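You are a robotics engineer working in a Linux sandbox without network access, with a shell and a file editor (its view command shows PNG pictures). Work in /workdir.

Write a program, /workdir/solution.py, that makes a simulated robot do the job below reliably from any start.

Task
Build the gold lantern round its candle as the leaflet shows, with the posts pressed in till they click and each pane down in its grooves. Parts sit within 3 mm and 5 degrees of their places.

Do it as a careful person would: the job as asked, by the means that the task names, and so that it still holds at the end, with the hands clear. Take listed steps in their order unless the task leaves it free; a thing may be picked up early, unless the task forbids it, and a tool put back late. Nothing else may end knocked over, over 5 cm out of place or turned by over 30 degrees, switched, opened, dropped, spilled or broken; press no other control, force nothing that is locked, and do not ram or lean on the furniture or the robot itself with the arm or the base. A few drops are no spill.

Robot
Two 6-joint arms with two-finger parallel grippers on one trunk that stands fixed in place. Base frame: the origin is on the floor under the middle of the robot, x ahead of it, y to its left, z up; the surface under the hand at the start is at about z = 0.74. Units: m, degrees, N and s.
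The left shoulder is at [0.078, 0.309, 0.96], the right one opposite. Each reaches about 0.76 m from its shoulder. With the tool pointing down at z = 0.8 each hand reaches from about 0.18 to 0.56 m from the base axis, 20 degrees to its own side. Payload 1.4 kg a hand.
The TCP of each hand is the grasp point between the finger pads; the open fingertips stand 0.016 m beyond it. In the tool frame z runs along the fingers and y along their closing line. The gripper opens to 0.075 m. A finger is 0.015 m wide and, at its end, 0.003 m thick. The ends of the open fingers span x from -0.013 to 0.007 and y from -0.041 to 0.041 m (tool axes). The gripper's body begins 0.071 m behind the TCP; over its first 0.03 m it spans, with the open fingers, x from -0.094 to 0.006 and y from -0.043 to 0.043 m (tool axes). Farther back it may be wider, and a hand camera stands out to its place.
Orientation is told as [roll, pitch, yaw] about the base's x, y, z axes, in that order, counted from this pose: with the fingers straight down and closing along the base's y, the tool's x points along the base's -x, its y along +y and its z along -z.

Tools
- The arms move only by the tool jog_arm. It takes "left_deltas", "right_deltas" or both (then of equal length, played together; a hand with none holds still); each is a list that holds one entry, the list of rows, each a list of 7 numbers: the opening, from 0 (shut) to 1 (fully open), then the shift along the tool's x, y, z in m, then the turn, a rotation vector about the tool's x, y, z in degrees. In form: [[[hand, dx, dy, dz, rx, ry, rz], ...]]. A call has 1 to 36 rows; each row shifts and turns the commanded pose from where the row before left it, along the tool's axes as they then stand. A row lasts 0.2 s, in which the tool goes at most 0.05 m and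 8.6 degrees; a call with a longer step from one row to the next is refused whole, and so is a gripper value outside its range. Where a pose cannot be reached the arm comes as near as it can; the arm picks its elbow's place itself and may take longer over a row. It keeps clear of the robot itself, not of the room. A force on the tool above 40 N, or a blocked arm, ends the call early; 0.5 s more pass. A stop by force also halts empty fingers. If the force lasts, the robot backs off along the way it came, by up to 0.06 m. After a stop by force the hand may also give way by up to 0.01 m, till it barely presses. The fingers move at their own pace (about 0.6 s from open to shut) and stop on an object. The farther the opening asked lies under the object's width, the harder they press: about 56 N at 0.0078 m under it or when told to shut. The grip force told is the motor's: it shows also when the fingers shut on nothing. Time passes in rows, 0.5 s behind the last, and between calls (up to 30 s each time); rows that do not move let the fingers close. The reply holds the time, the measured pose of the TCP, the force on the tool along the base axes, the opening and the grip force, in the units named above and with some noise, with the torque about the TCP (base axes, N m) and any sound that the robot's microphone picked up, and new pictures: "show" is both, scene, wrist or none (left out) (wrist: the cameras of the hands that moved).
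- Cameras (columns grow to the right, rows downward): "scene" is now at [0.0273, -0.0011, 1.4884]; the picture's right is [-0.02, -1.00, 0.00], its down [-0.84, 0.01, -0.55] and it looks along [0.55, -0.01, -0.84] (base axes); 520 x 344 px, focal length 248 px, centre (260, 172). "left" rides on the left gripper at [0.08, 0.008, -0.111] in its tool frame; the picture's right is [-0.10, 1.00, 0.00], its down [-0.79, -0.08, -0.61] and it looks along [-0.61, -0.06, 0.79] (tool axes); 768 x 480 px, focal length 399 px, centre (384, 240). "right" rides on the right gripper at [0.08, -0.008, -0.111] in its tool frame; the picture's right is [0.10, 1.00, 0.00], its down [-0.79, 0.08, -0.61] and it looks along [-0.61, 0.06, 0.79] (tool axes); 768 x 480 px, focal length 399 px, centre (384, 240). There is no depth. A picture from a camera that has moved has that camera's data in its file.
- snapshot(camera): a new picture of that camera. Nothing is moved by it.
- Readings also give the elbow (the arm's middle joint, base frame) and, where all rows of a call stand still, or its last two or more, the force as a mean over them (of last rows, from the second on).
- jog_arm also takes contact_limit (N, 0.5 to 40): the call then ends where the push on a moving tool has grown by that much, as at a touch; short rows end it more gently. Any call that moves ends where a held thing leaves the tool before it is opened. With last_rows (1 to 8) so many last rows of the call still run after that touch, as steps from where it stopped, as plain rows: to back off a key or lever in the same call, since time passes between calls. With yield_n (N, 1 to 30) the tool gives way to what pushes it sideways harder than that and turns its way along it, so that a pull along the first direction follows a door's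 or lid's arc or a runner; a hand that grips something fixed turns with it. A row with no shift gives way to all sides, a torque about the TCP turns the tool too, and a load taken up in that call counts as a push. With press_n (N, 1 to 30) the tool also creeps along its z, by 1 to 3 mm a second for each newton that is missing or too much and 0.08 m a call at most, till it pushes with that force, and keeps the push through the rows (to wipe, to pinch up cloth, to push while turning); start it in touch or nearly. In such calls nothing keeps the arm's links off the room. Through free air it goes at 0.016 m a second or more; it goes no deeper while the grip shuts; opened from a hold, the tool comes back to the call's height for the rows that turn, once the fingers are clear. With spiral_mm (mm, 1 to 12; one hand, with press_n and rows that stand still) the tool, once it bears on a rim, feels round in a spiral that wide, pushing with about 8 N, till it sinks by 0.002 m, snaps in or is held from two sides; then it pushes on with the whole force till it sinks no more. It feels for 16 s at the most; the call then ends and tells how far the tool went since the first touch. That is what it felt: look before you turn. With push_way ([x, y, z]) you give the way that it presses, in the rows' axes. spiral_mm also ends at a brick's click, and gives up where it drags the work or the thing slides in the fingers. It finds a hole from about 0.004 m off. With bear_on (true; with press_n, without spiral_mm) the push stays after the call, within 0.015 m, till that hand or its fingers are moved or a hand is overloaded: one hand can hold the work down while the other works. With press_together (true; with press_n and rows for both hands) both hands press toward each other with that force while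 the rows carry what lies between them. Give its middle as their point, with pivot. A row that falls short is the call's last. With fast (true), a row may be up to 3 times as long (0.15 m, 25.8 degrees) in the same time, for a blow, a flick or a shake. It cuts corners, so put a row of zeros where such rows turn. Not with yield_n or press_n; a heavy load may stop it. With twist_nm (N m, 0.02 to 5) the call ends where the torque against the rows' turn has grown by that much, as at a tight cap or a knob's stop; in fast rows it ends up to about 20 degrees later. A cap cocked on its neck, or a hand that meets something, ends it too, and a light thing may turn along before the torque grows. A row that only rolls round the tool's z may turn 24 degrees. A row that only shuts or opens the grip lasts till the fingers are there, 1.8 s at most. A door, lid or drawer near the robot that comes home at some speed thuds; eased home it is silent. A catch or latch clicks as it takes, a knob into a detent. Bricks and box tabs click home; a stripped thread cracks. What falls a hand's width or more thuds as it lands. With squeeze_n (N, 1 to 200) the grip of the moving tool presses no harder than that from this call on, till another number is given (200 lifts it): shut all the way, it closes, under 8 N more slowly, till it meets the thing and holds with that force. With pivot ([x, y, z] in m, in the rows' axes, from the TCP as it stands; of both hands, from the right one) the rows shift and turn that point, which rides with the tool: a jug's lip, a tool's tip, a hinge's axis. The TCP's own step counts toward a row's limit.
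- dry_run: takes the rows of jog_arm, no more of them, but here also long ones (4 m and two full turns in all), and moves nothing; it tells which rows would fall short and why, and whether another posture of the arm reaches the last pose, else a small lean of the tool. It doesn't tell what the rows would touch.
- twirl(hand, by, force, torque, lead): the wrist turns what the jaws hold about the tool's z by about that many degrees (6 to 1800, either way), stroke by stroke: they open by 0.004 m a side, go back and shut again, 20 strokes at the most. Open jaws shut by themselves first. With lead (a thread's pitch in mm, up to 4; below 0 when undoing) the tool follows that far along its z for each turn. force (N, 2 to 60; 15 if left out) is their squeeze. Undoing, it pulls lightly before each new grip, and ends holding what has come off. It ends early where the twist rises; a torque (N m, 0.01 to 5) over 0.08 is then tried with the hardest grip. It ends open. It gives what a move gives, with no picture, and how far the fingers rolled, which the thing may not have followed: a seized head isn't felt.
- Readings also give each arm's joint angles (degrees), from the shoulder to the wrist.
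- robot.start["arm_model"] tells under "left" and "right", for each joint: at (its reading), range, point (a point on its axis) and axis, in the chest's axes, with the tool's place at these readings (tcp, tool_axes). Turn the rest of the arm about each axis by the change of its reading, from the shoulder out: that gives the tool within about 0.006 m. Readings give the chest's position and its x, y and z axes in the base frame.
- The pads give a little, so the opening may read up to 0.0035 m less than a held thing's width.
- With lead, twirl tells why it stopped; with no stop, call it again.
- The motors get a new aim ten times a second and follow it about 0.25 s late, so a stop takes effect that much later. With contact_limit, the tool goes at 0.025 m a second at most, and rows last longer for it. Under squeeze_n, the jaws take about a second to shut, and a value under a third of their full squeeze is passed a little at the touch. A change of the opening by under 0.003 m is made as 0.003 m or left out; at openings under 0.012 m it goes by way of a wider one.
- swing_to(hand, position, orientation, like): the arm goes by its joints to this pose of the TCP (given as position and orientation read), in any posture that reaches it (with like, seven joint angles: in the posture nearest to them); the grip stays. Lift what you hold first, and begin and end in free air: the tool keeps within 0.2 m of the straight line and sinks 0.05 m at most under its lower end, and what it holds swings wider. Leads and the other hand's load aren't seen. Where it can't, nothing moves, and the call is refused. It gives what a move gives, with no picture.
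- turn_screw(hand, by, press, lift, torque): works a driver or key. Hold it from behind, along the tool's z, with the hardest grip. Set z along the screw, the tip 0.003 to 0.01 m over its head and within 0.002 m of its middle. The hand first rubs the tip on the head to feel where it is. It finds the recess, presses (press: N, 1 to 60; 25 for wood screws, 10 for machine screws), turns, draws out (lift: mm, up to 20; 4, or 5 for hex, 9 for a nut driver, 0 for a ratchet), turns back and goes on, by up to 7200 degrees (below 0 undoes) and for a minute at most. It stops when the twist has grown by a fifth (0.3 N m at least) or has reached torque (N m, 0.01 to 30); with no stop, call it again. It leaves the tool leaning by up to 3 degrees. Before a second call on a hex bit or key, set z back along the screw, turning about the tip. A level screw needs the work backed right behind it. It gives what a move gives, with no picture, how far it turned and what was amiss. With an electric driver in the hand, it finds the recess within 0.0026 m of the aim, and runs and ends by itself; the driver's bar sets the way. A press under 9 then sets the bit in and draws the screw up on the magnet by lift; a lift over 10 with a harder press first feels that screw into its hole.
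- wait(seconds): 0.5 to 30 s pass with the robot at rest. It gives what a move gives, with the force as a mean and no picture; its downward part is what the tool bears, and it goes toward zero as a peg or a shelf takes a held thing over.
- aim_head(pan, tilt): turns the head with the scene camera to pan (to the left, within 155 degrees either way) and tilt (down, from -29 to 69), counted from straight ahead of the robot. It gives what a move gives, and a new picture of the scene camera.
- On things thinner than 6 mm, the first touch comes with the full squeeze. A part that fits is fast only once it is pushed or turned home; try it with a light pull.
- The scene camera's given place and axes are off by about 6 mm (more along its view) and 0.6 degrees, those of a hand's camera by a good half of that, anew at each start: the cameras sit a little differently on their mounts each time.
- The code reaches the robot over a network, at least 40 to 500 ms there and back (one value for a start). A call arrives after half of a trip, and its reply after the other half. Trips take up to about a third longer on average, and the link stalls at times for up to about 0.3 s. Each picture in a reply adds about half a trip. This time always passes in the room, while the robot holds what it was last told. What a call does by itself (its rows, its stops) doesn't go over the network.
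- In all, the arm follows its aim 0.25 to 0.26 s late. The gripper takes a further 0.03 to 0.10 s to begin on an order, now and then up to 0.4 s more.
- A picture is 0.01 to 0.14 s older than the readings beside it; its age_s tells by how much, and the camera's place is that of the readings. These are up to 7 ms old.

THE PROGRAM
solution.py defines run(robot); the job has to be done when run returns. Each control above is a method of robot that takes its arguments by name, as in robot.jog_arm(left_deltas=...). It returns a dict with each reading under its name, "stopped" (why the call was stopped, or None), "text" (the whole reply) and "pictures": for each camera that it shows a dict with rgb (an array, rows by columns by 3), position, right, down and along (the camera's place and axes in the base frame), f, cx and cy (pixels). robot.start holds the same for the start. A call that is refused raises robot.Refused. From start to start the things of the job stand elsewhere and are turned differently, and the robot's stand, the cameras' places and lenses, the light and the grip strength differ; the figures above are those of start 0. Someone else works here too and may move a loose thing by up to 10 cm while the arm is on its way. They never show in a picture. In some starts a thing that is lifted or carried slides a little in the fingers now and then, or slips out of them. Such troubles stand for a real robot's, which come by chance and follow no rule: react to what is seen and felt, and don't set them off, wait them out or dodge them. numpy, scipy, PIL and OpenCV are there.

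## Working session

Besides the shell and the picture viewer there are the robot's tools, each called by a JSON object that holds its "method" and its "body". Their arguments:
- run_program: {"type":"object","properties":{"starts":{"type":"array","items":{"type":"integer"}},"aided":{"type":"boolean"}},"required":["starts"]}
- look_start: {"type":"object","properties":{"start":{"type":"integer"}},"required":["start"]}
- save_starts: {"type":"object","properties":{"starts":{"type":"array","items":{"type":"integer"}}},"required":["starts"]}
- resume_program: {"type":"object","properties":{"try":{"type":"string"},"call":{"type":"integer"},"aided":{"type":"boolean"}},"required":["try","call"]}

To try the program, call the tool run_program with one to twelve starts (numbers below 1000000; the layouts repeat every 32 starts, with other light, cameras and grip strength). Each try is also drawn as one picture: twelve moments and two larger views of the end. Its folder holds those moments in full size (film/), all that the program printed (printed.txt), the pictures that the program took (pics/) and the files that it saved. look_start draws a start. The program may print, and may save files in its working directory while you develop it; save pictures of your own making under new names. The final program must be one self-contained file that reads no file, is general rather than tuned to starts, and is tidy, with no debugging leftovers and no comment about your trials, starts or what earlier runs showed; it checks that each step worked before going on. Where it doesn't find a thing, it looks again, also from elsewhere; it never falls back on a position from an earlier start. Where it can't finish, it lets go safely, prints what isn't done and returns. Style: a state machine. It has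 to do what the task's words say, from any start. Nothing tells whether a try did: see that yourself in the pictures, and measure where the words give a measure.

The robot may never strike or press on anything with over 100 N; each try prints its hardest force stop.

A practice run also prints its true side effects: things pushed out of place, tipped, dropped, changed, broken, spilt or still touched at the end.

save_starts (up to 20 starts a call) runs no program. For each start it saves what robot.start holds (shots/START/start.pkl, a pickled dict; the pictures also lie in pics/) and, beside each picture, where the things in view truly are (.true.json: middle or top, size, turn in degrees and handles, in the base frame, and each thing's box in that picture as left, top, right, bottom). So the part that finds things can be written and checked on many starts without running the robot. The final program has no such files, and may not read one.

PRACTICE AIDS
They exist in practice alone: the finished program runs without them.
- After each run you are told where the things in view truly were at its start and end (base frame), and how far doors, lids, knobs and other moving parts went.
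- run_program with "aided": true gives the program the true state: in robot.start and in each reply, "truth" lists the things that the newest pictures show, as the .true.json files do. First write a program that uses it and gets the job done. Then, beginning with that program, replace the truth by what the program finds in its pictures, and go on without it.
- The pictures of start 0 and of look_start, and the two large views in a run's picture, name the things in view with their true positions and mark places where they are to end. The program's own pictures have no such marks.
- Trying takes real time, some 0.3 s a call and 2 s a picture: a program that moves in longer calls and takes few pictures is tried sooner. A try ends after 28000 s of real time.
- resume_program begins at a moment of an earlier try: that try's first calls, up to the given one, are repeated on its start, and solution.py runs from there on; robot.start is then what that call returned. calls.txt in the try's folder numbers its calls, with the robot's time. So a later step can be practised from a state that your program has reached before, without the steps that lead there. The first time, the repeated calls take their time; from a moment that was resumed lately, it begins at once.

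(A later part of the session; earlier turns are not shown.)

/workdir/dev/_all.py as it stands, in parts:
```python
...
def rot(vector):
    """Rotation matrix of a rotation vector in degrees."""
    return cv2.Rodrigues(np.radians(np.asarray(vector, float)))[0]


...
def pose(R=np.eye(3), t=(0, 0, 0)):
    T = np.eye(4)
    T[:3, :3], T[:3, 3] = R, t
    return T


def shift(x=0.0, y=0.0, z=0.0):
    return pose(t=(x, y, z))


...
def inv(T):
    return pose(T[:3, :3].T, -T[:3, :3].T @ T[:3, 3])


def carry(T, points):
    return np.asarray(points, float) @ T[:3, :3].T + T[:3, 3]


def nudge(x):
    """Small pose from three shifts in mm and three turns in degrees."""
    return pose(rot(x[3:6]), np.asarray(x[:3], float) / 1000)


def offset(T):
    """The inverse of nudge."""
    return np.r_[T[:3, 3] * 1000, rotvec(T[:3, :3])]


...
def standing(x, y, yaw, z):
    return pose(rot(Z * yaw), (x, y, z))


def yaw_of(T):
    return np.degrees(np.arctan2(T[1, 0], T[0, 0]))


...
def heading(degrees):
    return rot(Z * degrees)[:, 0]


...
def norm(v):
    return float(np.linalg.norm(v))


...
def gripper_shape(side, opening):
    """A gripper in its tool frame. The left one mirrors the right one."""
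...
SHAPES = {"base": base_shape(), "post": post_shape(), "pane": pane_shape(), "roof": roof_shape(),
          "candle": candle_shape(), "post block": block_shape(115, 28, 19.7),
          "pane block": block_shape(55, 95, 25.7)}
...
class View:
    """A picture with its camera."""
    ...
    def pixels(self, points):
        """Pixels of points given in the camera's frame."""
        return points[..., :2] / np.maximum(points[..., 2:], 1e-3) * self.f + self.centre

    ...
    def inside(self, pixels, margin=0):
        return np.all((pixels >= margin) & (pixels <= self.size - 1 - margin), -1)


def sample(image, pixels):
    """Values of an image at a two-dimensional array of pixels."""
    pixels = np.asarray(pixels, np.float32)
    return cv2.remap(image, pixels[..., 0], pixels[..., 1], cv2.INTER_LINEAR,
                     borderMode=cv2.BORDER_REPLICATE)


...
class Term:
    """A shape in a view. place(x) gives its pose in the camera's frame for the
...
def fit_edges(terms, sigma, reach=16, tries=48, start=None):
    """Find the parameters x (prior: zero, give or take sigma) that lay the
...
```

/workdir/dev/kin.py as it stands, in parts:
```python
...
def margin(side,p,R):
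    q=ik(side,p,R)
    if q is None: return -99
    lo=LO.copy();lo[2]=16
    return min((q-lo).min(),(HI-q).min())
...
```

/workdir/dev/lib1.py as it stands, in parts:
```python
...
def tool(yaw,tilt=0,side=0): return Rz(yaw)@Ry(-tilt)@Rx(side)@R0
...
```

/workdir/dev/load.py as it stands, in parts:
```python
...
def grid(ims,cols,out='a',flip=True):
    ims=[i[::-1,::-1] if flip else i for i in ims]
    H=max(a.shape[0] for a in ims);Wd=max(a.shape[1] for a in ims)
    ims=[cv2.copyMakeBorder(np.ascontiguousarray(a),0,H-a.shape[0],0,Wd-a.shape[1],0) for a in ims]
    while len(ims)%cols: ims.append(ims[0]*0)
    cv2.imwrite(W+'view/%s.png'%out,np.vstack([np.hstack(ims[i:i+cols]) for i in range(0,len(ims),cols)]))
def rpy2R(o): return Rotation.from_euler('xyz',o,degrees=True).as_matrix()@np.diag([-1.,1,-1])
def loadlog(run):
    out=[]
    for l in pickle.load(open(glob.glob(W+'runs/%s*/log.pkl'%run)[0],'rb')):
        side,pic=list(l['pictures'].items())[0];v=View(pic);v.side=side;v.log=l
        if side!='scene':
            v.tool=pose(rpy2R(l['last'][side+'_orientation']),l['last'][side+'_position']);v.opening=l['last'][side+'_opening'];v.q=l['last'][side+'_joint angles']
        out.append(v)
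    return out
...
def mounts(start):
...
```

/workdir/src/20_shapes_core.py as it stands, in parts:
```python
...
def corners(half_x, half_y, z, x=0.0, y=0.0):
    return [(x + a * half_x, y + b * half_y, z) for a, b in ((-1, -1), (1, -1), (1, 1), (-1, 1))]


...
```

```bash
cd /workdir/dev; cat >> load.py <<'E'
import json
NAMES={'lantern base':'base','lantern roof':'roof','lantern candle':'candle','lantern post':'post','trellis pane':'pane','post block':'post block','slotted block':'pane block'}
def truth_things(items):
    out=[]
    for t in items:
        if t['name'] in NAMES:
            k=NAMES[t['name']];z=t['foot_top_z'][0]+(.013 if k=='post' else 0)
            T=standing(*t['centre'][:2],t['yaw'],z)
            if not any(k==a and norm(T[:3,3]-b[:3,3])<.005 for a,b in out): out.append((k,T))
    return out
_LAY={}
def layout(start):
    s=start%32
    if s not in _LAY:
        items=sum([json.load(open(f))['things'] for f in glob.glob(W+f'shots/{s}/pics/*.true.json')],[])
        _LAY[s]=truth_things(items)
    return _LAY[s]
E
cat > e1.py <<'E'
from load import *
def axes(side,q):
    s=1 if side=='left' else -1;q=np.array(q)[[0,1,3,4,5,6]]
    T=shift(.06,.3*s,.96);out=[]
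    def j(ax,a):
        nonlocal T
        out.append((T[:3,:3]@ax,T[:3,3].copy()));T=T@pose(rot(ax*a))
    j(Z,-s*q[0]);T=T@shift(.02);j(Y,q[1]);T=T@shift(z=.264);j(Y,q[2]);T=T@shift(-.06,0,.245)
    j(Y,q[3]-180);T=T@shift(z=-.074);j(X,s*(q[4]-90));j(Z,s*q[5])
    return out,T@shift(-.044,0,-.1663)@pose(np.diag([-1.,1,-1]))
def jac(side,q):
    ax,T=axes(side,q);R=T[:3,:3]
    return np.array([np.r_[R.T@np.cross(a,T[:3,3]-p)*1000*np.pi/180,R.T@a] for a,p in ax]).T
def torques(side,q):
    ax,T=axes(side,q)
    ms=[(1,(ax[1][1]+ax[2][1])/2,1.0),(2,(ax[2][1]+ax[3][1])/2,1.0),(3,ax[4][1],.45),(5,carry(T,[-.044,0,-.11]),.9)]
    return np.array([sum(a@np.cross(c-p,[0,0,-9.8*m]) for k,c,m in ms if k>=i) for i,(a,p) in enumerate(ax)])
if __name__=='__main__':
  res={}
  for run,start in(('009_start3',3),('009_start15',15),('005',6)):
    V=loadlog(run);Ms=mounts(start);things=truth_things(sum([v.log['truth'] for v in V],[]))
    for side in('left','right'):
        rows=[];last=np.zeros(6)
        for v in V:
            if v.side!=side: continue
            M=Ms[side]
            terms=[Term(v,gripper_shape(side,v.opening)[0],lambda x:inv(M),fitted=False,margin=.002)]
            for k,T in things: terms.append(Term(v,SHAPES[k],lambda x,T=T:inv(v.tool@nudge(x)@M)@T,name=k,fitted=k!='pane'))
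            f=fit_edges(terms,[6,6,6,3,3,3],reach=45,tries=300)
            f=fit_edges(terms,[6,6,6,3,3,3],reach=12,tries=60,start=f.x)
            sh=sum(f.shares[k]*f.counts[k] for k in f.shares)/max(1,sum(f.counts.values()))
            print(start,side,f.x,round(sh,2),np.array(v.q),offset(inv(v.tool)@axes(side,v.q)[1])[:3])
            rows.append((v.q,f.x,f.covariance,sh,v.tool))
        res[start,side]=rows
  pickle.dump(res,open('e1.pkl','wb'))
E
python3 e1.py | cut -c1-150 | head -70
```

```text
3 left [ 0.1  -1.42  2.9  -0.87 -0.64 -0.15] 0.93 [57.7 25.9  0.  72.9 73.  95.7 36.7] [-0.14 -0.06  0.08]
3 left [ 1.48 -0.37  1.88 -0.99 -0.35  0.17] 0.94 [ 67.6   5.1   0.  114.   40.4 108.9  30.1] [0.14 0.18 0.49]
3 left [ 1.93  0.05 -0.29  0.49 -0.97 -0.29] 0.82 [ 28.4 -19.9   0.  126.7  67.2 107.   68.8] [0.12 0.23 0.16]
3 left [-0.92 -1.61 -2.07 -0.46 -0.58 -0.19] 0.91 [  6.4  27.9   0.   77.   72.2  96.9 -22.6] [0.31 0.04 0.22]
3 left [ 0.38  0.14  1.03 -0.77 -0.43  0.11] 0.93 [47.7 19.5  0.  94.8 49.3 84.6 37. ] [ 0.15  0.46 -0.01]
3 left [-1.47 -1.12  0.27 -0.98  0.93  0.16] 0.85 [ 40.   42.4   0.   60.   74.1  76.2 -37. ] [0.46 0.18 0.36]
3 left [ 2.46 -0.02 -1.6  -0.06 -0.78 -0.06] 0.85 [-12.3 -28.4   0.  122.9  75.   83.5  -9. ] [-0.38  0.12 -0.15]
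3 left [ 0.37  0.95 -2.62  0.2  -0.88 -0.31] 0.86 [ -2.1  -4.4   0.  118.6  45.6  83.4  24.7] [-0.32 -0.01 -0.13]
3 left [ 0.28 -0.12  1.32 -1.01 -0.71 -0.05] 0.91 [ 39.2  10.1   0.  100.5  53.2  74.   23.2] [ 0.18 -0.13  0.02]
3 left [-1.49 -0.18 -0.67 -0.3   1.29  0.03] 0.84 [ 48.8  30.5   0.   78.3  60.2  89.2 -57. ] [-0.26  0.19  0.1 ]
3 left [ 0.84 -0.28  0.32 -1.14 -0.79  0.11] 0.82 [-16.4  15.9   0.   97.2  79.1  79.3 -72.1] [-0.04 -0.01 -0.28]
3 left [ 0.03  1.21 -2.66  0.21 -0.61 -0.32] 0.85 [-11.5   7.8   0.  101.2  60.   72.7  26.9] [-0.06 -0.21  0.03]
3 left [-2.2  -2.63  0.5  -1.13  0.51 -0.05] 0.88 [55.3 42.9  0.  55.7 78.  96.5  0.9] [-0.16 -0.22 -0.2 ]
3 left [-0.01 -1.12  2.67 -0.81 -0.39  0.02] 0.93 [49.2 41.9  0.  60.  73.6 87.1 39.1] [0.12 0.35 0.3 ]
3 left [ 1.77  0.61 -0.71  0.17 -1.06 -0.26] 0.87 [ -4.2 -26.3   0.  120.9  75.6  86.9  11.1] [-0.2   0.16  0.04]
3 left [-0.46  0.73 -2.28  0.1  -0.63 -0.5 ] 0.87 [  1.2   8.    0.  103.5  54.3  86.9  35.3] [ 0.25 -0.32 -0.15]
3 right [-3.54 -8.45  0.18  1.47  2.74 -1.31] 0.89 [39.3 17.3  0.  93.4 66.6 93.3 34.2] [ 0.32 -0.01  0.09]
3 right [ 4.46 -6.2   2.37 -1.33  2.63 -1.86] 0.83 [ 39.7   8.    0.  110.5  51.6  95.8 -20.5] [ 0.02 -0.31  0.23]
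3 right [ 0.29  0.95  1.66 -1.58  2.17 -1.04] 0.79 [  0.1  -3.    0.  119.8  47.8  87.2 -24.8] [ 0.09 -0.11  0.22]
3 right [  6.66 -17.21   3.45   2.07   2.82  -1.06] 0.76 [59.7 31.9  0.  82.1 34.8 77.5 20.3] [ 0.26 -0.07  0.11]
3 right [ -0.86 -10.73   3.84   2.04   2.02  -2.54] 0.83 [ 57.   -0.1   0.  112.8  58.8 107.7  44.1] [-0.62 -0.07 -0.16]
3 right [ 0.22 -9.45  2.66  1.89  2.02 -1.69] 0.84 [ 40.3 -23.4   0.  133.9  45.7  91.8  37.8] [-0.23 -0.23 -0.07]
3 right [-0.78 -1.32  0.82 -1.86  2.31 -1.48] 0.85 [  8.4   4.    0.  101.3  67.1  96.1 -23.2] [ 0.08 -0.23  0.13]
3 right [13.51 -9.2   6.79 -0.26  3.76 -1.27] 0.79 [ 64.3  43.2   0.   51.1  62.9  88.2 -12.9] [-0.08  0.04 -0.14]
3 right [ 1.94 -4.11  0.42  0.18  2.61 -1.  ] 0.8 [ 27.4  -2.2   0.  108.4  64.   82.8   0.7] [ 0.22  0.01 -0.29]
3 right [ 5.86 -4.43  2.77 -1.8   2.33 -1.79] 0.8 [ 38.7  -5.9   0.  119.6  50.9  95.9 -32. ] [ 0.21 -0.07  0.25]
3 right [-1.17 -3.34  0.6   0.45  2.71 -1.82] 0.9 [ 17.8   4.3   0.  100.8  69.  100.7  21.6] [-0.4  -0.09 -0.24]
3 right [16.31 -4.36  5.7  -1.23  3.37 -1.79] 0.8 [ 65.9  33.1   0.   74.7  43.2  92.  -27.2] [-0.23  0.18  0.23]
3 right [ 1.64 -6.16  1.19  0.51  2.61 -1.27] 0.73 [33.8 15.2  0.  97.  63.7 88.6  4.9] [ 0.05 -0.23 -0.28]
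3 right [ 0.93 -6.64 -0.56 -1.07  2.41 -0.88] 0.84 [ 28.   17.5   0.   89.8  72.1  83.8 -17. ] [-0.16  0.03  0.14]
3 right [-2.45  2.54  0.76 -2.48  1.55 -0.66] 0.8 [ -8.5  -0.6   0.  109.3  60.3  81.6 -47.5] [-0.   -0.04 -0.21]
3 right [ -1.13 -19.55   7.75   3.51   1.83  -0.76] 0.82 [60.8 53.2  0.  30.9 74.5 77.6 47.3] [ 0.14  0.56 -0.61]
15 left [ 0.7   2.75  1.01 -0.46  0.54  2.3 ] 0.89 [ 61.8  16.    0.  101.1  41.3 107.8  27.3] [-0.31 -0.08  0.24]
15 left [ 0.94  1.75  0.87 -0.52  0.36  2.59] 0.94 [ 59.1  40.3   0.   60.4  68.6 104.5  50.8] [0.06 0.07 0.15]
15 left [-0.26 -0.1   1.1   0.02  0.07  2.33] 0.8 [-16.  -37.8   0.  143.3  63.7  62.  -84.1] [-0.05  0.34  0.32]
15 left [ 0.26  1.5  -1.05  0.09  0.3   2.06] 0.86 [ 20.8  28.4   0.   76.3  72.   96.6 -23. ] [-0.05  0.04 -0.03]
15 left [-0.73  3.46  0.5  -0.65  0.48  2.13] 0.94 [45.  32.4  0.  76.1 55.  84.7 37.1] [-0.14  0.51 -0.13]
15 left [ 0.24  2.71  0.52 -0.34  0.68  2.06] 0.88 [43.7 35.5  0.  60.3 73.4 84.3 -1.2] [-0.45  0.18 -0.13]
15 left [-0.04  2.17  1.52 -0.1   0.22  2.42] 0.79 [ 28.5 -22.5   0.  134.2  53.8  87.4  13.9] [-0.11 -0.11  0.09]
15 left [ 1.19  1.7  -0.75 -0.33  0.26  1.9 ] 0.91 [ 13.2  -3.3   0.  117.9  45.2  83.8  25.2] [0.09 0.17 0.07]
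15 left [-0.02  2.97 -0.12 -0.59  0.32  1.95] 0.93 [37.5 21.9  0.  85.  56.2 74.3 25.1] [-0.4   0.29 -0.26]
15 left [ 0.82  1.56 -2.01  0.54  1.01  1.7 ] 0.89 [ 45.8  46.4   0.   52.5  70.3  89.3 -56.7] [ 0.52 -0.18  0.18]
15 left [-0.22  1.88  0.09 -0.25  0.22  2.67] 0.74 [ 21.4  19.7   0.   94.9  77.4  82.2 -68.1] [-0.04  0.2  -0.11]
15 left [ 1.74  0.89 -0.44 -0.32  0.31  2.17] 0.91 [  3.4   8.9   0.  100.1  60.3  72.4  27.1] [ 0.05 -0.2  -0.03]
15 left [ 0.28  1.41  0.32 -0.44  0.59  2.07] 0.89 [46.1 38.5  0.  53.9 77.8 86.9 13.1] [ 0.02  0.3  -0.21]
15 left [-0.6   3.35  1.31 -0.67  0.56  2.06] 0.93 [46.9 33.1  0.  68.6 64.6 86.8 35.4] [ 0.05 -0.42 -0.04]
15 left [ 1.41  1.69  0.95 -0.14  0.1   2.41] 0.8 [ 29.8 -27.1   0.  137.2  52.   88.1  -0.9] [0.12 0.06 0.23]
15 left [-0.79 -0.3  -1.19  0.12  0.28  2.33] 0.87 [ 13.8  34.2   0.   69.8  73.4  86.7 -31.6] [-0.19  0.21 -0.49]
15 right [-0.64  1.19 -3.14  2.32 -0.01  2.37] 0.77 [ 32.1  14.8   0.  101.6  53.2  95.2 -21.1] [0.25 0.18 0.37]
15 right [-0.14  1.83 -3.45  2.28  0.11  2.01] 0.79 [ 24.7   3.1   0.  112.8  48.3  87.7 -24. ] [-0.12 -0.5  -0.18]
15 right [ 2.79 -0.43 -1.4   1.27 -0.37  2.33] 0.91 [-26.  -16.3   0.  126.7  51.5  81.4 -36.2] [-0.11  0.31  0.26]
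15 right [-0.61  5.38 -0.87  2.44  0.96  2.32] 0.79 [ 66.4  18.    0.   85.   60.3  98.4 -38.8] [ 0.25 -0.29 -0.03]
15 right [-0.25  1.92 -3.1   2.35 -0.15  2.09] 0.78 [ 29.7  -5.3   0.  114.   54.6  94.2 -24. ] [-0.06  0.02 -0.22]
15 right [-1.72 -0.15 -0.75  0.92 -2.22  2.4 ] 0.89 [ 47.    6.2   0.  106.3  57.7 107.4  41.4] [-0.17 -0.23 -0.17]
15 right [-3.36 -0.93 -2.5   0.29 -1.26  2.42] 0.99 [ -8.5 -25.3   0.  135.5  45.8  91.6  37.4] [-0.23 -0.13  0.14]
15 right [ 1.9   1.65  0.54  2.52 -0.06  2.15] 0.74 [58.  30.8  0.  77.5 57.2 83.1 -8.6] [0.02 0.34 0.27]
15 right [-2.29  2.65 -3.45  2.39  0.21  2.19] 0.76 [ 32.   10.8   0.   93.6  67.9  96.  -23.6] [-0.06  0.03 -0.  ]
15 right [ 0.26 -0.16  0.49  1.49 -1.49  1.71] 0.8 [ 13.    9.4   0.  105.3  55.9  71.6  18.6] [0.42 0.14 0.18]
15 right [-1.74  0.69 -1.08  1.11 -0.5   2.2 ] 0.81 [-15.1  14.8   0.  100.5  60.3  88.2  -3.4] [-0.15  0.52 -0.3 ]
15 right [-4.49 -1.74  2.43  2.17  1.38  2.65] 0.78 [ 44.4  36.3   0.   59.2  80.   68.1 -24.5] [-0.5   0.01 -0.18]
15 right [-0.07  0.5   0.82  1.45 -1.67  1.88] 0.84 [18.6 12.3  0.  92.  69.4 78.  22.3] [ 0.01 -0.12 -0.04]
15 right [ 0.07  1.92 -1.66  2.03  0.18  1.87] 0.78 [ 17.4   7.    0.  101.5  61.8  81.  -28.2] [ 0.24 -0.22 -0.18]
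15 right [ 0.77 -0.79 -0.92  1.18 -0.71  2.35] 0.89 [-21.6  -7.3   0.  120.3  52.6  82.9 -11.6] [-0.16  0.1  -0.12]
15 right [ 0.63  4.57  1.01  2.61 -0.73  2.3 ] 0.79 [ 75.3  32.6   0.   76.9  58.5 109.6   3.2] [-0.14 -0.32 -0.1 ]
6 left [-0.78 -1.94 -2.81 -0.69 -0.66 -0.94] 0.95 [ 49.6  22.8   0.  104.4  32.8  93.2   8.8] [-0.07  0.28 -0.03]
6 left [-0.32 -1.25 -2.65 -0.73 -0.67 -1.04] 0.94 [ 50.5  21.4   0.  120.7   8.1  95.3   9.1] [-0.51  0.19 -0.14]
6 left [-0.81 -2.57 -1.34 -0.8  -0.55 -0.94] 0.91 [48.1 47.6  0.  75.3 47.2 91.7  7.9] [0.35 0.37 0.15]
6 left [ 0.82 -2.85 -1.17  0.02 -0.67 -0.74] 0.84 [46.9 45.5  0.  70.7 57.1 97.3 46.1] [0.07 0.03 0.16]
6 left [-1.68 -2.17 -0.32 -1.16  0.3  -0.68] 0.97 [ 49.1  44.2   0.   65.3  63.   83.5 -40.2] [-0.23 -0.17 -0.04]
6 left [-0.79 -2.94 -1.57 -0.35 -0.35 -1.06] 0.93 [48.4 32.7  0.  65.1 62.6 92.8  7.6] [-0.23 -0.1  -0.31]
```

```bash
cd /workdir/dev; cat > e2.py <<'E'
from e1 import *
res=pickle.load(open('e1.pkl','rb'))
for (start,side),rows in res.items():
  rows=[r for r in rows if r[3]>.7]
  for model in('joints','joints+mount','joints+mount+sag','joints+mount+sag+stand'):
    A=[];b=[];Wt=[]
    for q,x,C,sh,T in rows:
        J=jac(side,q);cols=[J];sig=[3]*6
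        if 'mount' in model: cols.append(np.eye(6));sig+=[1,1,1,.5,.5,.5]
        if 'sag' in model: cols.append((J*torques(side,q))[:,1:5]);sig+=[.2,.2,1,1]
        if 'stand' in model:
            R=T[:3,:3];p=T[:3,3]-[.06,.3 if side=='left' else -.3,.96]
            cols.append(np.array([np.r_[R.T@a,0,0,0] for a in np.eye(3)]+[np.r_[R.T@np.cross(a,p)*17.45,R.T@a] for a in np.eye(3)[:2]]).T);sig+=[3,3,3,.5,.5]
        A.append(np.hstack(cols));b.append(x);Wt.append(np.linalg.inv(C+np.diag(np.array([.7,.7,.7,.25,.25,.25])**2)))
    H=sum(a.T@w@a for a,w in zip(A,Wt))+np.diag(1/np.array(sig)**2);g=sum(a.T@w@y for a,w,y in zip(A,Wt,b));p=np.linalg.solve(H,g)
    r=np.array([y-a@p for a,y in zip(A,b)])
    print(start,side,model.ljust(22),'rms',np.sqrt((r**2).mean(0)),p)
E
python3 e2.py | tr -s ' '
```

```text
3 left joints rms [1.35 0.94 1.82 0.55 0.63 0.19] [-0.22 -0.07 0.04 -0.1 0.48 0.32]
3 left joints+mount rms [1.28 0.89 1.66 0.57 0.6 0.19] [-0.17 0.24 0.12 -0.29 0.33 0.27 0.27 -0.02 -1.96 -0.15 -0.37 -0. ]
3 left joints+mount+sag rms [1.29 0.87 1.64 0.47 0.48 0.2 ] [-0.14 -1.01 0.22 -0.38 0.33 0.29 -0.31 -0.26 -0.45 -0.18 -0.21 0.04 0.12 0.02 0.69 0.55]
3 left joints+mount+sag+stand rms [0.69 0.55 0.74 0.12 0.27 0.16] [ 0.09 0.42 0.31 -0.24 0.12 0.13 -1.08 0.13 -0.4 0.09 0.07 -0.03 0.04 -0.08 0.77 1. -2.6 -1.04 -2.29 0.12 -1.24]
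3 right joints rms [3.38 2.96 1.7 0.5 0.41 0.16] [-1.08 2.28 -2.07 2.88 0.37 2.38]
3 right joints+mount rms [3. 2.23 1.71 0.46 0.43 0.16] [-1.23 2.3 -1.43 2.81 0.85 2.51 -3.72 -0.24 -2.47 0.58 -0.72 -0.02]
3 right joints+mount+sag rms [2.42 2.09 1.59 0.39 0.4 0.19] [-1.36 1.05 -2.47 2.61 0.95 2.58 -4.12 0.21 1.76 0.64 -0.41 -0.11 0.07 0.21 1.93 0.27]
3 right joints+mount+sag+stand rms [0.78 0.77 0.71 0.21 0.24 0.13] [-0.25 0.33 0.25 3.25 0.6 1.5 -0.95 -0.17 -0.59 0.13 -0.29 -0.01 0.09 -0.14 1.01 1.77 11.49 0.96 -4.42 0.1 -0.98]
15 left joints rms [0.86 0.85 1.11 0.24 0.27 0.25] [-0.05 0.17 -0.17 0.36 0.18 -2.17]
15 left joints+mount rms [0.72 0.85 0.99 0.21 0.23 0.25] [ 0.04 0.01 0.11 0.18 -0.02 -2.17 -0.67 -0.14 -0.1 -0.26 0.16 0.09]
15 left joints+mount+sag rms [0.72 0.8 1. 0.18 0.2 0.23] [ 0.04 -0.29 -0.79 0.17 0.1 -2.09 -0.84 -0.48 0.61 -0.12 0.17 0.15 0.03 0.18 0.46 0.1 ]
15 left joints+mount+sag+stand rms [0.53 0.55 0.74 0.1 0.14 0.24] [ 0.03 -0.4 0.4 0.34 -0. -2.09 -0.24 -0.18 -0.32 0.02 0.14 0.09 0.04 -0.02 0.53 1.12 2.09 -1.52 -1.6 -0. -0.45]
15 right joints rms [1.67 1.9 2. 0.5 0.44 0.23] [ 0.81 -0.56 0.55 -0.66 -2.01 -2.97]
15 right joints+mount rms [1.6 1.5 1.56 0.56 0.45 0.22] [ 0.76 -0.02 0.6 -0.87 -1.98 -2.91 -0.02 0.47 -3.2 0.13 -0.51 -0.01]
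15 right joints+mount+sag rms [1.38 1.19 0.98 0.52 0.36 0.21] [ 0.78 -2.14 0.37 -1.54 -1.92 -2.88 -1.1 0.06 -2.1 0.16 -0.07 0.07 0.21 0.2 1.02 -0.12]
15 right joints+mount+sag+stand rms [1.3 1.01 0.69 0.14 0.29 0.21] [ 0.73 -0.51 1.4 -1.85 -1.79 -2.9 -1.36 -0.04 -1.15 -0.01 -0. 0.09 0.11 0.02 0.84 0.75 -1.11 -0.56 1.51 0.14 -1.1 ]
6 left joints rms [0.31 0.42 0.91 0.19 0.18 0.12] [-0.53 -0.51 0.53 -0.53 0.89 1.37]
6 left joints+mount rms [0.33 0.42 0.8 0.16 0.12 0.12] [-0.53 -0.58 0.79 -0.88 0.86 1.32 -0.04 0.06 -0.62 -0.05 0.24 -0.05]
6 left joints+mount+sag rms [0.31 0.41 0.39 0.16 0.1 0.12] [-0.51 -1.5 0.96 -0.95 0.83 1.31 0.03 0.02 -0.14 -0.08 0.25 -0.04 0.09 -0.03 0.35 0.01]
6 left joints+mount+sag+stand rms [0.32 0.33 0.38 0.17 0.1 0.13] [-0.59 -1.26 0.88 -0.98 0.7 1.42 0.08 0.04 -0.11 -0.11 0.25 -0.05 0.09 -0.03 0.36 0.02 0.45 0.71 0.33 -0. -0.18]
6 right joints rms [0.68 3.13 0.93 0.34 0.2 0.22] [-0.86 -0.24 0.63 -0.28 2.05 1.13]
6 right joints+mount rms [0.5 3.12 0.88 0.34 0.2 0.22] [-0.91 -0.19 0.75 -0.53 1.99 1.06 0.08 0.51 -0.93 -0.1 0.11 -0.13]
6 right joints+mount+sag rms [0.48 3.12 0.92 0.34 0.19 0.22] [-0.91 -0.21 0.5 -0.56 2. 1.06 0.03 0.49 -1.07 -0.09 0.11 -0.12 0. 0.06 -0.05 0.51]
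6 right joints+mount+sag+stand rms [0.37 2.43 0.99 0.35 0.18 0.14] [-0.58 -0.38 0.87 -0.86 3.1 0.58 0.6 0.28 -0.12 0.06 0.01 -0.07 0.01 0.09 -0.05 0.59 3.81 -1.78 2.78 -0.85 -0.71]
```

```bash
cd /workdir/dev; cat > r1.py <<'E'
from load import *
import kin
R0=np.diag([-1.,1,-1])
def tool(yaw,tilt=0,side=0): return rot(Z*yaw)@rot(-Y*tilt)@rot(X*side)@R0
for s in range(32):
    L=layout(s);panes=sorted([T for k,T in L if k=='pane'],key=lambda T:T[0,3]);o=''
    for T in panes:
        yaw=yaw_of(T);best=[]
        for flip in(0,180):
            ok=[]
            for t in range(-90,91,10):
                R=tool(yaw+flip,t);h=heading(yaw+flip)
                p=T[:3,3]+Z*.105-h*.03*np.sin(np.radians(t))
                if min(kin.margin('right',p+Z*dz,R) for dz in(0,.03))>2: ok.append(t)
            best.append('%d..%d'%(min(ok),max(ok)) if ok else '-')
        o+=' | r%.2f %8s %8s'%(np.hypot(T[0,3]-.06,T[1,3]+.3),*best)
    print('%2d'%s,'%4d'%yaw,o)
E
python3 r1.py
```

```text
 0  -96  | r0.25  -70..30  -60..40 | r0.30  -60..40  -60..40 | r0.35  -60..40  -50..40 | r0.40  -50..40  -50..50
 1 -123  | r0.31 -80..-20  -30..80 | r0.35 -80..-10  -20..80 | r0.39 -80..-10  -20..80 | r0.43   -80..0  -10..80
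 2  -99  | r0.37  -50..50  -60..40 | r0.42  -40..50  -60..40 | r0.47  -20..50  -50..30 | r0.52        -        -
 3  -77  | r0.32  -50..50  -70..30 | r0.37  -40..60  -70..30 | r0.42  -30..60  -60..40 | r0.47  -20..50  -50..20
 4 -114  | r0.34   -80..0  -30..80 | r0.38   -80..0  -20..80 | r0.43  -80..10  -10..80 | r0.47  -80..10    0..80
 5  -90  | r0.47  -30..40  -30..40 | r0.52        -        - | r0.57        -        - | r0.62        -        -
 6  -74  | r0.32  -40..60  -80..10 | r0.37  -30..70  -80..20 | r0.42  -20..70  -70..20 | r0.47  -10..70  -70..20
 7  -80  | r0.31  -30..80   -80..0 | r0.35  -30..80   -80..0 | r0.39  -20..80  -80..10 | r0.44  -10..80  -80..10
 8  -98  | r0.29  -50..50  -70..30 | r0.34  -50..50  -70..30 | r0.39  -40..50  -60..40 | r0.44  -30..60  -60..30
 9  -94  | r0.42  -40..50  -50..40 | r0.47  -20..40  -40..30 | r0.52        -        - | r0.57        -        -
10  -89  | r0.21  -80..20  -60..40 | r0.26  -70..30  -60..40 | r0.31  -70..30  -50..50 | r0.36  -60..40  -50..50
11 -110  | r0.28 -80..-40  -30..80 | r0.32 -80..-30  -30..80 | r0.35 -80..-20  -20..80 | r0.39 -80..-10  -20..80
12  -86  | r0.23  -70..30  -70..30 | r0.28  -60..40  -60..40 | r0.33  -60..40  -60..40 | r0.38  -60..40  -50..50
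13  -72  | r0.32  -20..80 -80..-30 | r0.36  -20..80 -80..-20 | r0.40  -10..80 -80..-10 | r0.44  -10..80   -80..0
14  -96  | r0.18  -70..30  -80..20 | r0.23  -60..40  -70..30 | r0.28  -60..40  -70..30 | r0.33  -60..40  -60..40
15  -72  | r0.31  -30..80 -80..-20 | r0.36  -20..80 -80..-10 | r0.40  -20..80   -80..0 | r0.44  -10..80  -80..10
16 -110  | r0.36  -70..20  -40..60 | r0.41  -70..30  -30..60 | r0.46  -60..20  -10..60 | r0.51 -50..-10   20..50
17 -107  | r0.38  -80..10  -20..70 | r0.43  -80..20  -20..80 | r0.48  -80..10    0..80 | r0.53 -70..-10   30..70
18  -80  | r0.39  -20..80 -80..-10 | r0.43  -10..80   -80..0 | r0.48    0..80  -80..10 | r0.52   20..80 -80..-10
19  -82  | r0.23  -40..70 -90..-20 | r0.27  -40..70 -80..-10 | r0.31  -30..70   -80..0 | r0.36  -30..80  -80..10
20  -80  | r0.30  -30..80 -80..-10 | r0.34  -30..80   -80..0 | r0.38  -20..80  -80..10 | r0.43  -10..80  -80..10
21  -76  | r0.33  -50..50  -70..30 | r0.38  -40..60  -70..30 | r0.43  -30..60  -60..30 | r0.48  -10..50  -50..20
22  -92  | r0.27  -80..10  -40..60 | r0.32  -80..20  -40..60 | r0.36  -80..20  -30..60 | r0.41  -70..20  -30..70
23 -123  | r0.32   -80..0  -30..70 | r0.36  -80..10  -30..70 | r0.41  -80..10  -20..80 | r0.46  -80..20  -10..80
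24 -125  | r0.35        -  -20..80 | r0.38        -  -10..80 | r0.42 -60..-30  -10..80 | r0.46 -60..-20    0..90
25  -86  | r0.32  -80..20  -40..60 | r0.36  -70..20  -40..60 | r0.41  -70..30  -30..60 | r0.46  -60..20  -10..60
26  -73  | r0.34  -40..60  -70..30 | r0.38  -40..60  -70..30 | r0.43  -30..60  -60..30 | r0.48    0..60  -50..10
27 -112  | r0.24   -90..0  -40..60 | r0.29  -80..10  -40..70 | r0.33  -80..10  -40..70 | r0.38  -80..20  -30..70
28  -72  | r0.38  -20..80   -80..0 | r0.43  -10..80  -80..10 | r0.47    0..80  -80..10 | r0.52   20..80 -80..-10
29  -59  | r0.29  -30..80 -80..-20 | r0.33  -30..80 -80..-10 | r0.37  -20..80   -80..0 | r0.41  -10..80   -80..0
30  -95  | r0.37  -50..50  -60..40 | r0.42  -40..50  -50..40 | r0.47  -20..40  -40..30 | r0.52        -        -
31 -117  | r0.27  -80..10  -40..60 | r0.31  -80..10  -40..60 | r0.36  -80..20  -30..60 | r0.41  -70..20  -30..70
```

```bash
cd /workdir/dev; cat > r2.py <<'E'
from load import *
import kin
R0=np.diag([-1.,1,-1])
def tool(yaw,tilt=0,side=0): return rot(Z*yaw)@rot(-Y*tilt)@rot(X*side)@R0
def panes(x,y,psi):
    out=[]
    for k in range(4):
        c=np.array([x,y,0])+heading(psi+90*k)*.048;ok=set()
        for flip in(90,-90):
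            yaw=psi+90*k+flip
            for t in range(-40,51,10):
                R=tool(yaw,t)
                if min(kin.margin('right',c+Z*z,R) for z in(.865,.997))>4: ok.add(t)
        out.append(ok)
    return out
def posts(x,y,psi):
    out=[]
    for k in range(4):
        c=np.array([x,y,0])+heading(psi+90*k+45)*.068;ok=set()
        for f in range(4):
            for t in range(10,51,5):
                R=tool(psi+90*f,t)
                if min(kin.margin('left',c+Z*z,R) for z in(.845,.875))>4: ok.add(t)
        out.append(ok)
    return set.intersection(*out)
for x in(.28,.32,.36,.40,.44):
  for y in(.05,0,-.05,-.1,-.15,-.2):
    o=''
    for psi in range(0,90,15):
        P=panes(x,y,psi);Q=posts(x,y,psi)
        o+=' | %-5s %-3s'%('-' if not all(P) else '%d'%max(min(abs(t) for t in p) for p in P),min(Q) if Q else '-')
    print(x,'%5.2f'%y,o)
E
python3 r2.py
```

```text
0.28  0.05  | 20    10  | 20    10  | 20    10  | -     10  | -     10  | 30    10 
0.28  0.00  | 10    10  | 20    10  | 10    10  | -     10  | -     10  | 10    10 
0.28 -0.05  | 10    10  | 10    10  | 10    10  | -     10  | 10    10  | 10    10 
0.28 -0.10  | 0     15  | 0     15  | 0     10  | 0     15  | 0     15  | 0     15 
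0.28 -0.15  | 0     25  | 0     25  | 0     25  | 0     25  | 0     30  | 0     30 
0.28 -0.20  | 0     40  | 0     35  | 0     35  | 0     35  | 0     40  | 0     45 
0.32  0.05  | 20    10  | 30    10  | 30    10  | -     10  | -     10  | 30    10 
0.32  0.00  | 20    10  | 20    10  | 20    10  | -     10  | -     10  | 20    10 
0.32 -0.05  | 10    10  | 10    10  | 20    10  | -     10  | 10    10  | 10    10 
0.32 -0.10  | 10    20  | 10    20  | 10    15  | 10    20  | 10    20  | 10    25 
0.32 -0.15  | 0     35  | 0     30  | 0     25  | 0     30  | 0     35  | 0     40 
0.32 -0.20  | 0     45  | 0     40  | 0     35  | 0     40  | 0     45  | 0     50 
0.36  0.05  | 30    10  | 30    10  | -     10  | -     10  | -     10  | 30    10 
0.36  0.00  | 20    10  | 20    10  | -     10  | -     10  | -     10  | 20    10 
0.36 -0.05  | 20    20  | 20    15  | -     15  | -     15  | 20    15  | 20    20 
0.36 -0.10  | 10    30  | 10    25  | -     25  | 20    25  | 10    25  | 10    30 
0.36 -0.15  | 10    40  | 10    35  | -     30  | 10    35  | 10    40  | 10    45 
0.36 -0.20  | 10    50  | 0     45  | 0     40  | 10    45  | 10    50  | 10    -  
0.4  0.05  | 40    10  | 40    10  | -     10  | -     10  | -     10  | 40    10 
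0.4  0.00  | 30    15  | 30    15  | -     15  | -     10  | -     15  | 30    15 
0.4 -0.05  | 20    30  | 30    25  | -     20  | -     20  | 30    20  | 30    25 
0.4 -0.10  | 20    40  | 30    35  | -     30  | 30    30  | 20    30  | 20    35 
0.4 -0.15  | 10    50  | -     40  | -     40  | 10    40  | 10    40  | 20    50 
0.4 -0.20  | 10    -   | -     50  | 10    45  | 10    50  | 10    -   | 10    -  
0.44  0.05  | 50    15  | -     15  | -     15  | -     15  | -     10  | 40    15 
0.44  0.00  | 40    25  | -     25  | -     20  | -     20  | -     20  | 30    25 
0.44 -0.05  | 30    35  | -     35  | -     30  | -     25  | 30    30  | 30    30 
0.44 -0.10  | 20    50  | -     40  | -     35  | 40    35  | 20    35  | 30    40 
0.44 -0.15  | 20    -   | -     50  | -     45  | 20    45  | 20    50  | 20    -  
0.44 -0.20  | 30    -   | -     -   | 30    -   | 20    -   | 20    -   | 20    -  
```

```bash
cd /workdir/dev; cat > s1.py <<'E'
from load import *
from e1 import axes
st={}
ims=[]
for s in range(32):
    d=pickle.load(open(W+f'shots/{s}/start.pkl','rb'));v=View(d['pictures']['scene'])
    e=max(norm(offset(inv(pose(rpy2R(d[k+'_orientation']),d[k+'_position']))@axes(k,d[k+'_joint angles'])[1])[:3]) for k in('left','right'))
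    px=lambda P:v.pixels(carry(inv(v.camera),P))
    F=cv2.merge([v.warm,v.pink,np.log(v.grey+12)])
    g=np.array([(x,y,.74) for x in np.arange(.28,.6,.01) for y in np.arange(-.35,.35,.01)]);u=px(g);u=u[v.inside(u)]
    tb=np.median(sample(F,u[None])[0],0);o='%2d fk%.1f %s tb %s'%(s,e,d['chest position'],tb)
    for k,T in layout(s):
        P={'base':corners(35,35,20)+corners(48,20,20),'roof':corners(40,20,18)+corners(20,40,18),'candle':[(0,0,z) for z in(25,35,45,55)],'post':[(0,0,z) for z in(40,60,80,100)],'pane':corners(20,0,80)+corners(10,0,95),'post block':corners(100,20,20),'pane block':corners(48,88,20)}[k]
        u=px(carry(T,np.array(P)/1000));f=np.median(sample(F,u[None])[0],0)-tb;st.setdefault(k,[]).append(f)
    if s<8:print(o,d['left_position'],d['right_position'])
    if s%4==1: ims.append(np.ascontiguousarray(v.rgb[:,:,::-1]))
for k,a in st.items(): print(k,np.percentile(a,[15,30,50,70,90],axis=0).T.ravel())
grid(ims,3,flip=False)
print(d['pictures']['left']['position'],d['pictures']['left']['right'],d.keys())
E
python3 s1.py
```

```text
 0 fk0.5 [0.0, -0.0, 0.9601] tb [-0.1  -0.02  4.63] [0.2755, 0.4415, 0.9641] [0.3022, -0.1418, 0.9649]
 1 fk0.4 [0.0002, 0.0001, 0.9601] tb [-0.06 -0.03  4.79] [0.24, 0.4855, 0.9638] [0.2789, -0.4368, 0.9629]
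 2 fk0.3 [-0.0, 0.0, 0.96] tb [-0.01 -0.02  4.8 ] [0.2857, 0.4276, 1.0066] [0.2313, -0.4928, 0.9971]
 3 fk0.4 [0.0001, -0.0, 0.9601] tb [-0.09 -0.05  4.66] [0.2559, 0.4725, 1.0105] [0.3137, -0.1131, 0.9646]
 4 fk0.3 [0.0001, 0.0001, 0.9599] tb [ 0.02 -0.03  4.81] [0.3709, 0.2035, 0.9647] [0.2795, -0.4377, 1.0087]
 5 fk0.3 [0.0, -0.0001, 0.9599] tb [-0.07 -0.04  4.69] [0.293, 0.1596, 1.0136] [0.3078, -0.1255, 0.994]
 6 fk0.3 [-0.0, -0.0001, 0.9598] tb [-0.12 -0.04  4.69] [0.2508, 0.4706, 1.0182] [0.3062, -0.1306, 0.9647]
 7 fk0.5 [0.0, -0.0001, 0.9601] tb [ 0.   -0.02  4.74] [0.2875, 0.4258, 0.9638] [0.2872, -0.1711, 1.0163]
base [ 0.93  0.98  0.99  1.    1.02 -0.51 -0.5  -0.5  -0.49 -0.48  0.08  0.13  0.16  0.23  0.38]
candle [ 0.18  0.2   0.22  0.23  0.24 -0.07 -0.07 -0.06 -0.06 -0.04  0.2   0.46  0.54  0.58  0.66]
roof [ 0.92  0.97  1.    1.02  1.03 -0.5  -0.5  -0.49 -0.47 -0.43 -0.32 -0.28 -0.23 -0.16 -0.1 ]
pane [ 0.27  0.33  0.4   0.47  0.53  0.06  0.09  0.12  0.16  0.19 -0.25 -0.16 -0.11 -0.02  0.05]
post [ 0.15  0.32  0.7   0.85  0.93 -0.38 -0.33 -0.26 -0.06  0.01 -0.74 -0.67 -0.58 -0.47 -0.26]
pane block [ 0.23  0.36  0.44  0.48  0.5  -0.06 -0.05 -0.03  0.    0.01 -0.32 -0.16 -0.01  0.12  0.22]
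post block [ 0.27  0.33  0.55  0.62  0.72 -0.13 -0.12 -0.09 -0.05 -0.02 -0.51 -0.37 -0.22 -0.15 -0.08]
[0.21 0.44 1.08] [0.1  1.   0.01] dict_keys(['stopped', 'text', 't', 'left_position', 'left_orientation', 'left_ft_force', 'left_moment', 'left_opening', 'left_gripper_force', 'left_joint angles', 'left_elbow', 'right_position', 'right_orientation', 'right_ft_force', 'right_moment', 'right_opening', 'right_gripper_force', 'right_joint angles', 'right_elbow', 'chest position', 'chest axes', 'head pan, tilt', 'pictures', 'arm_model'])
```

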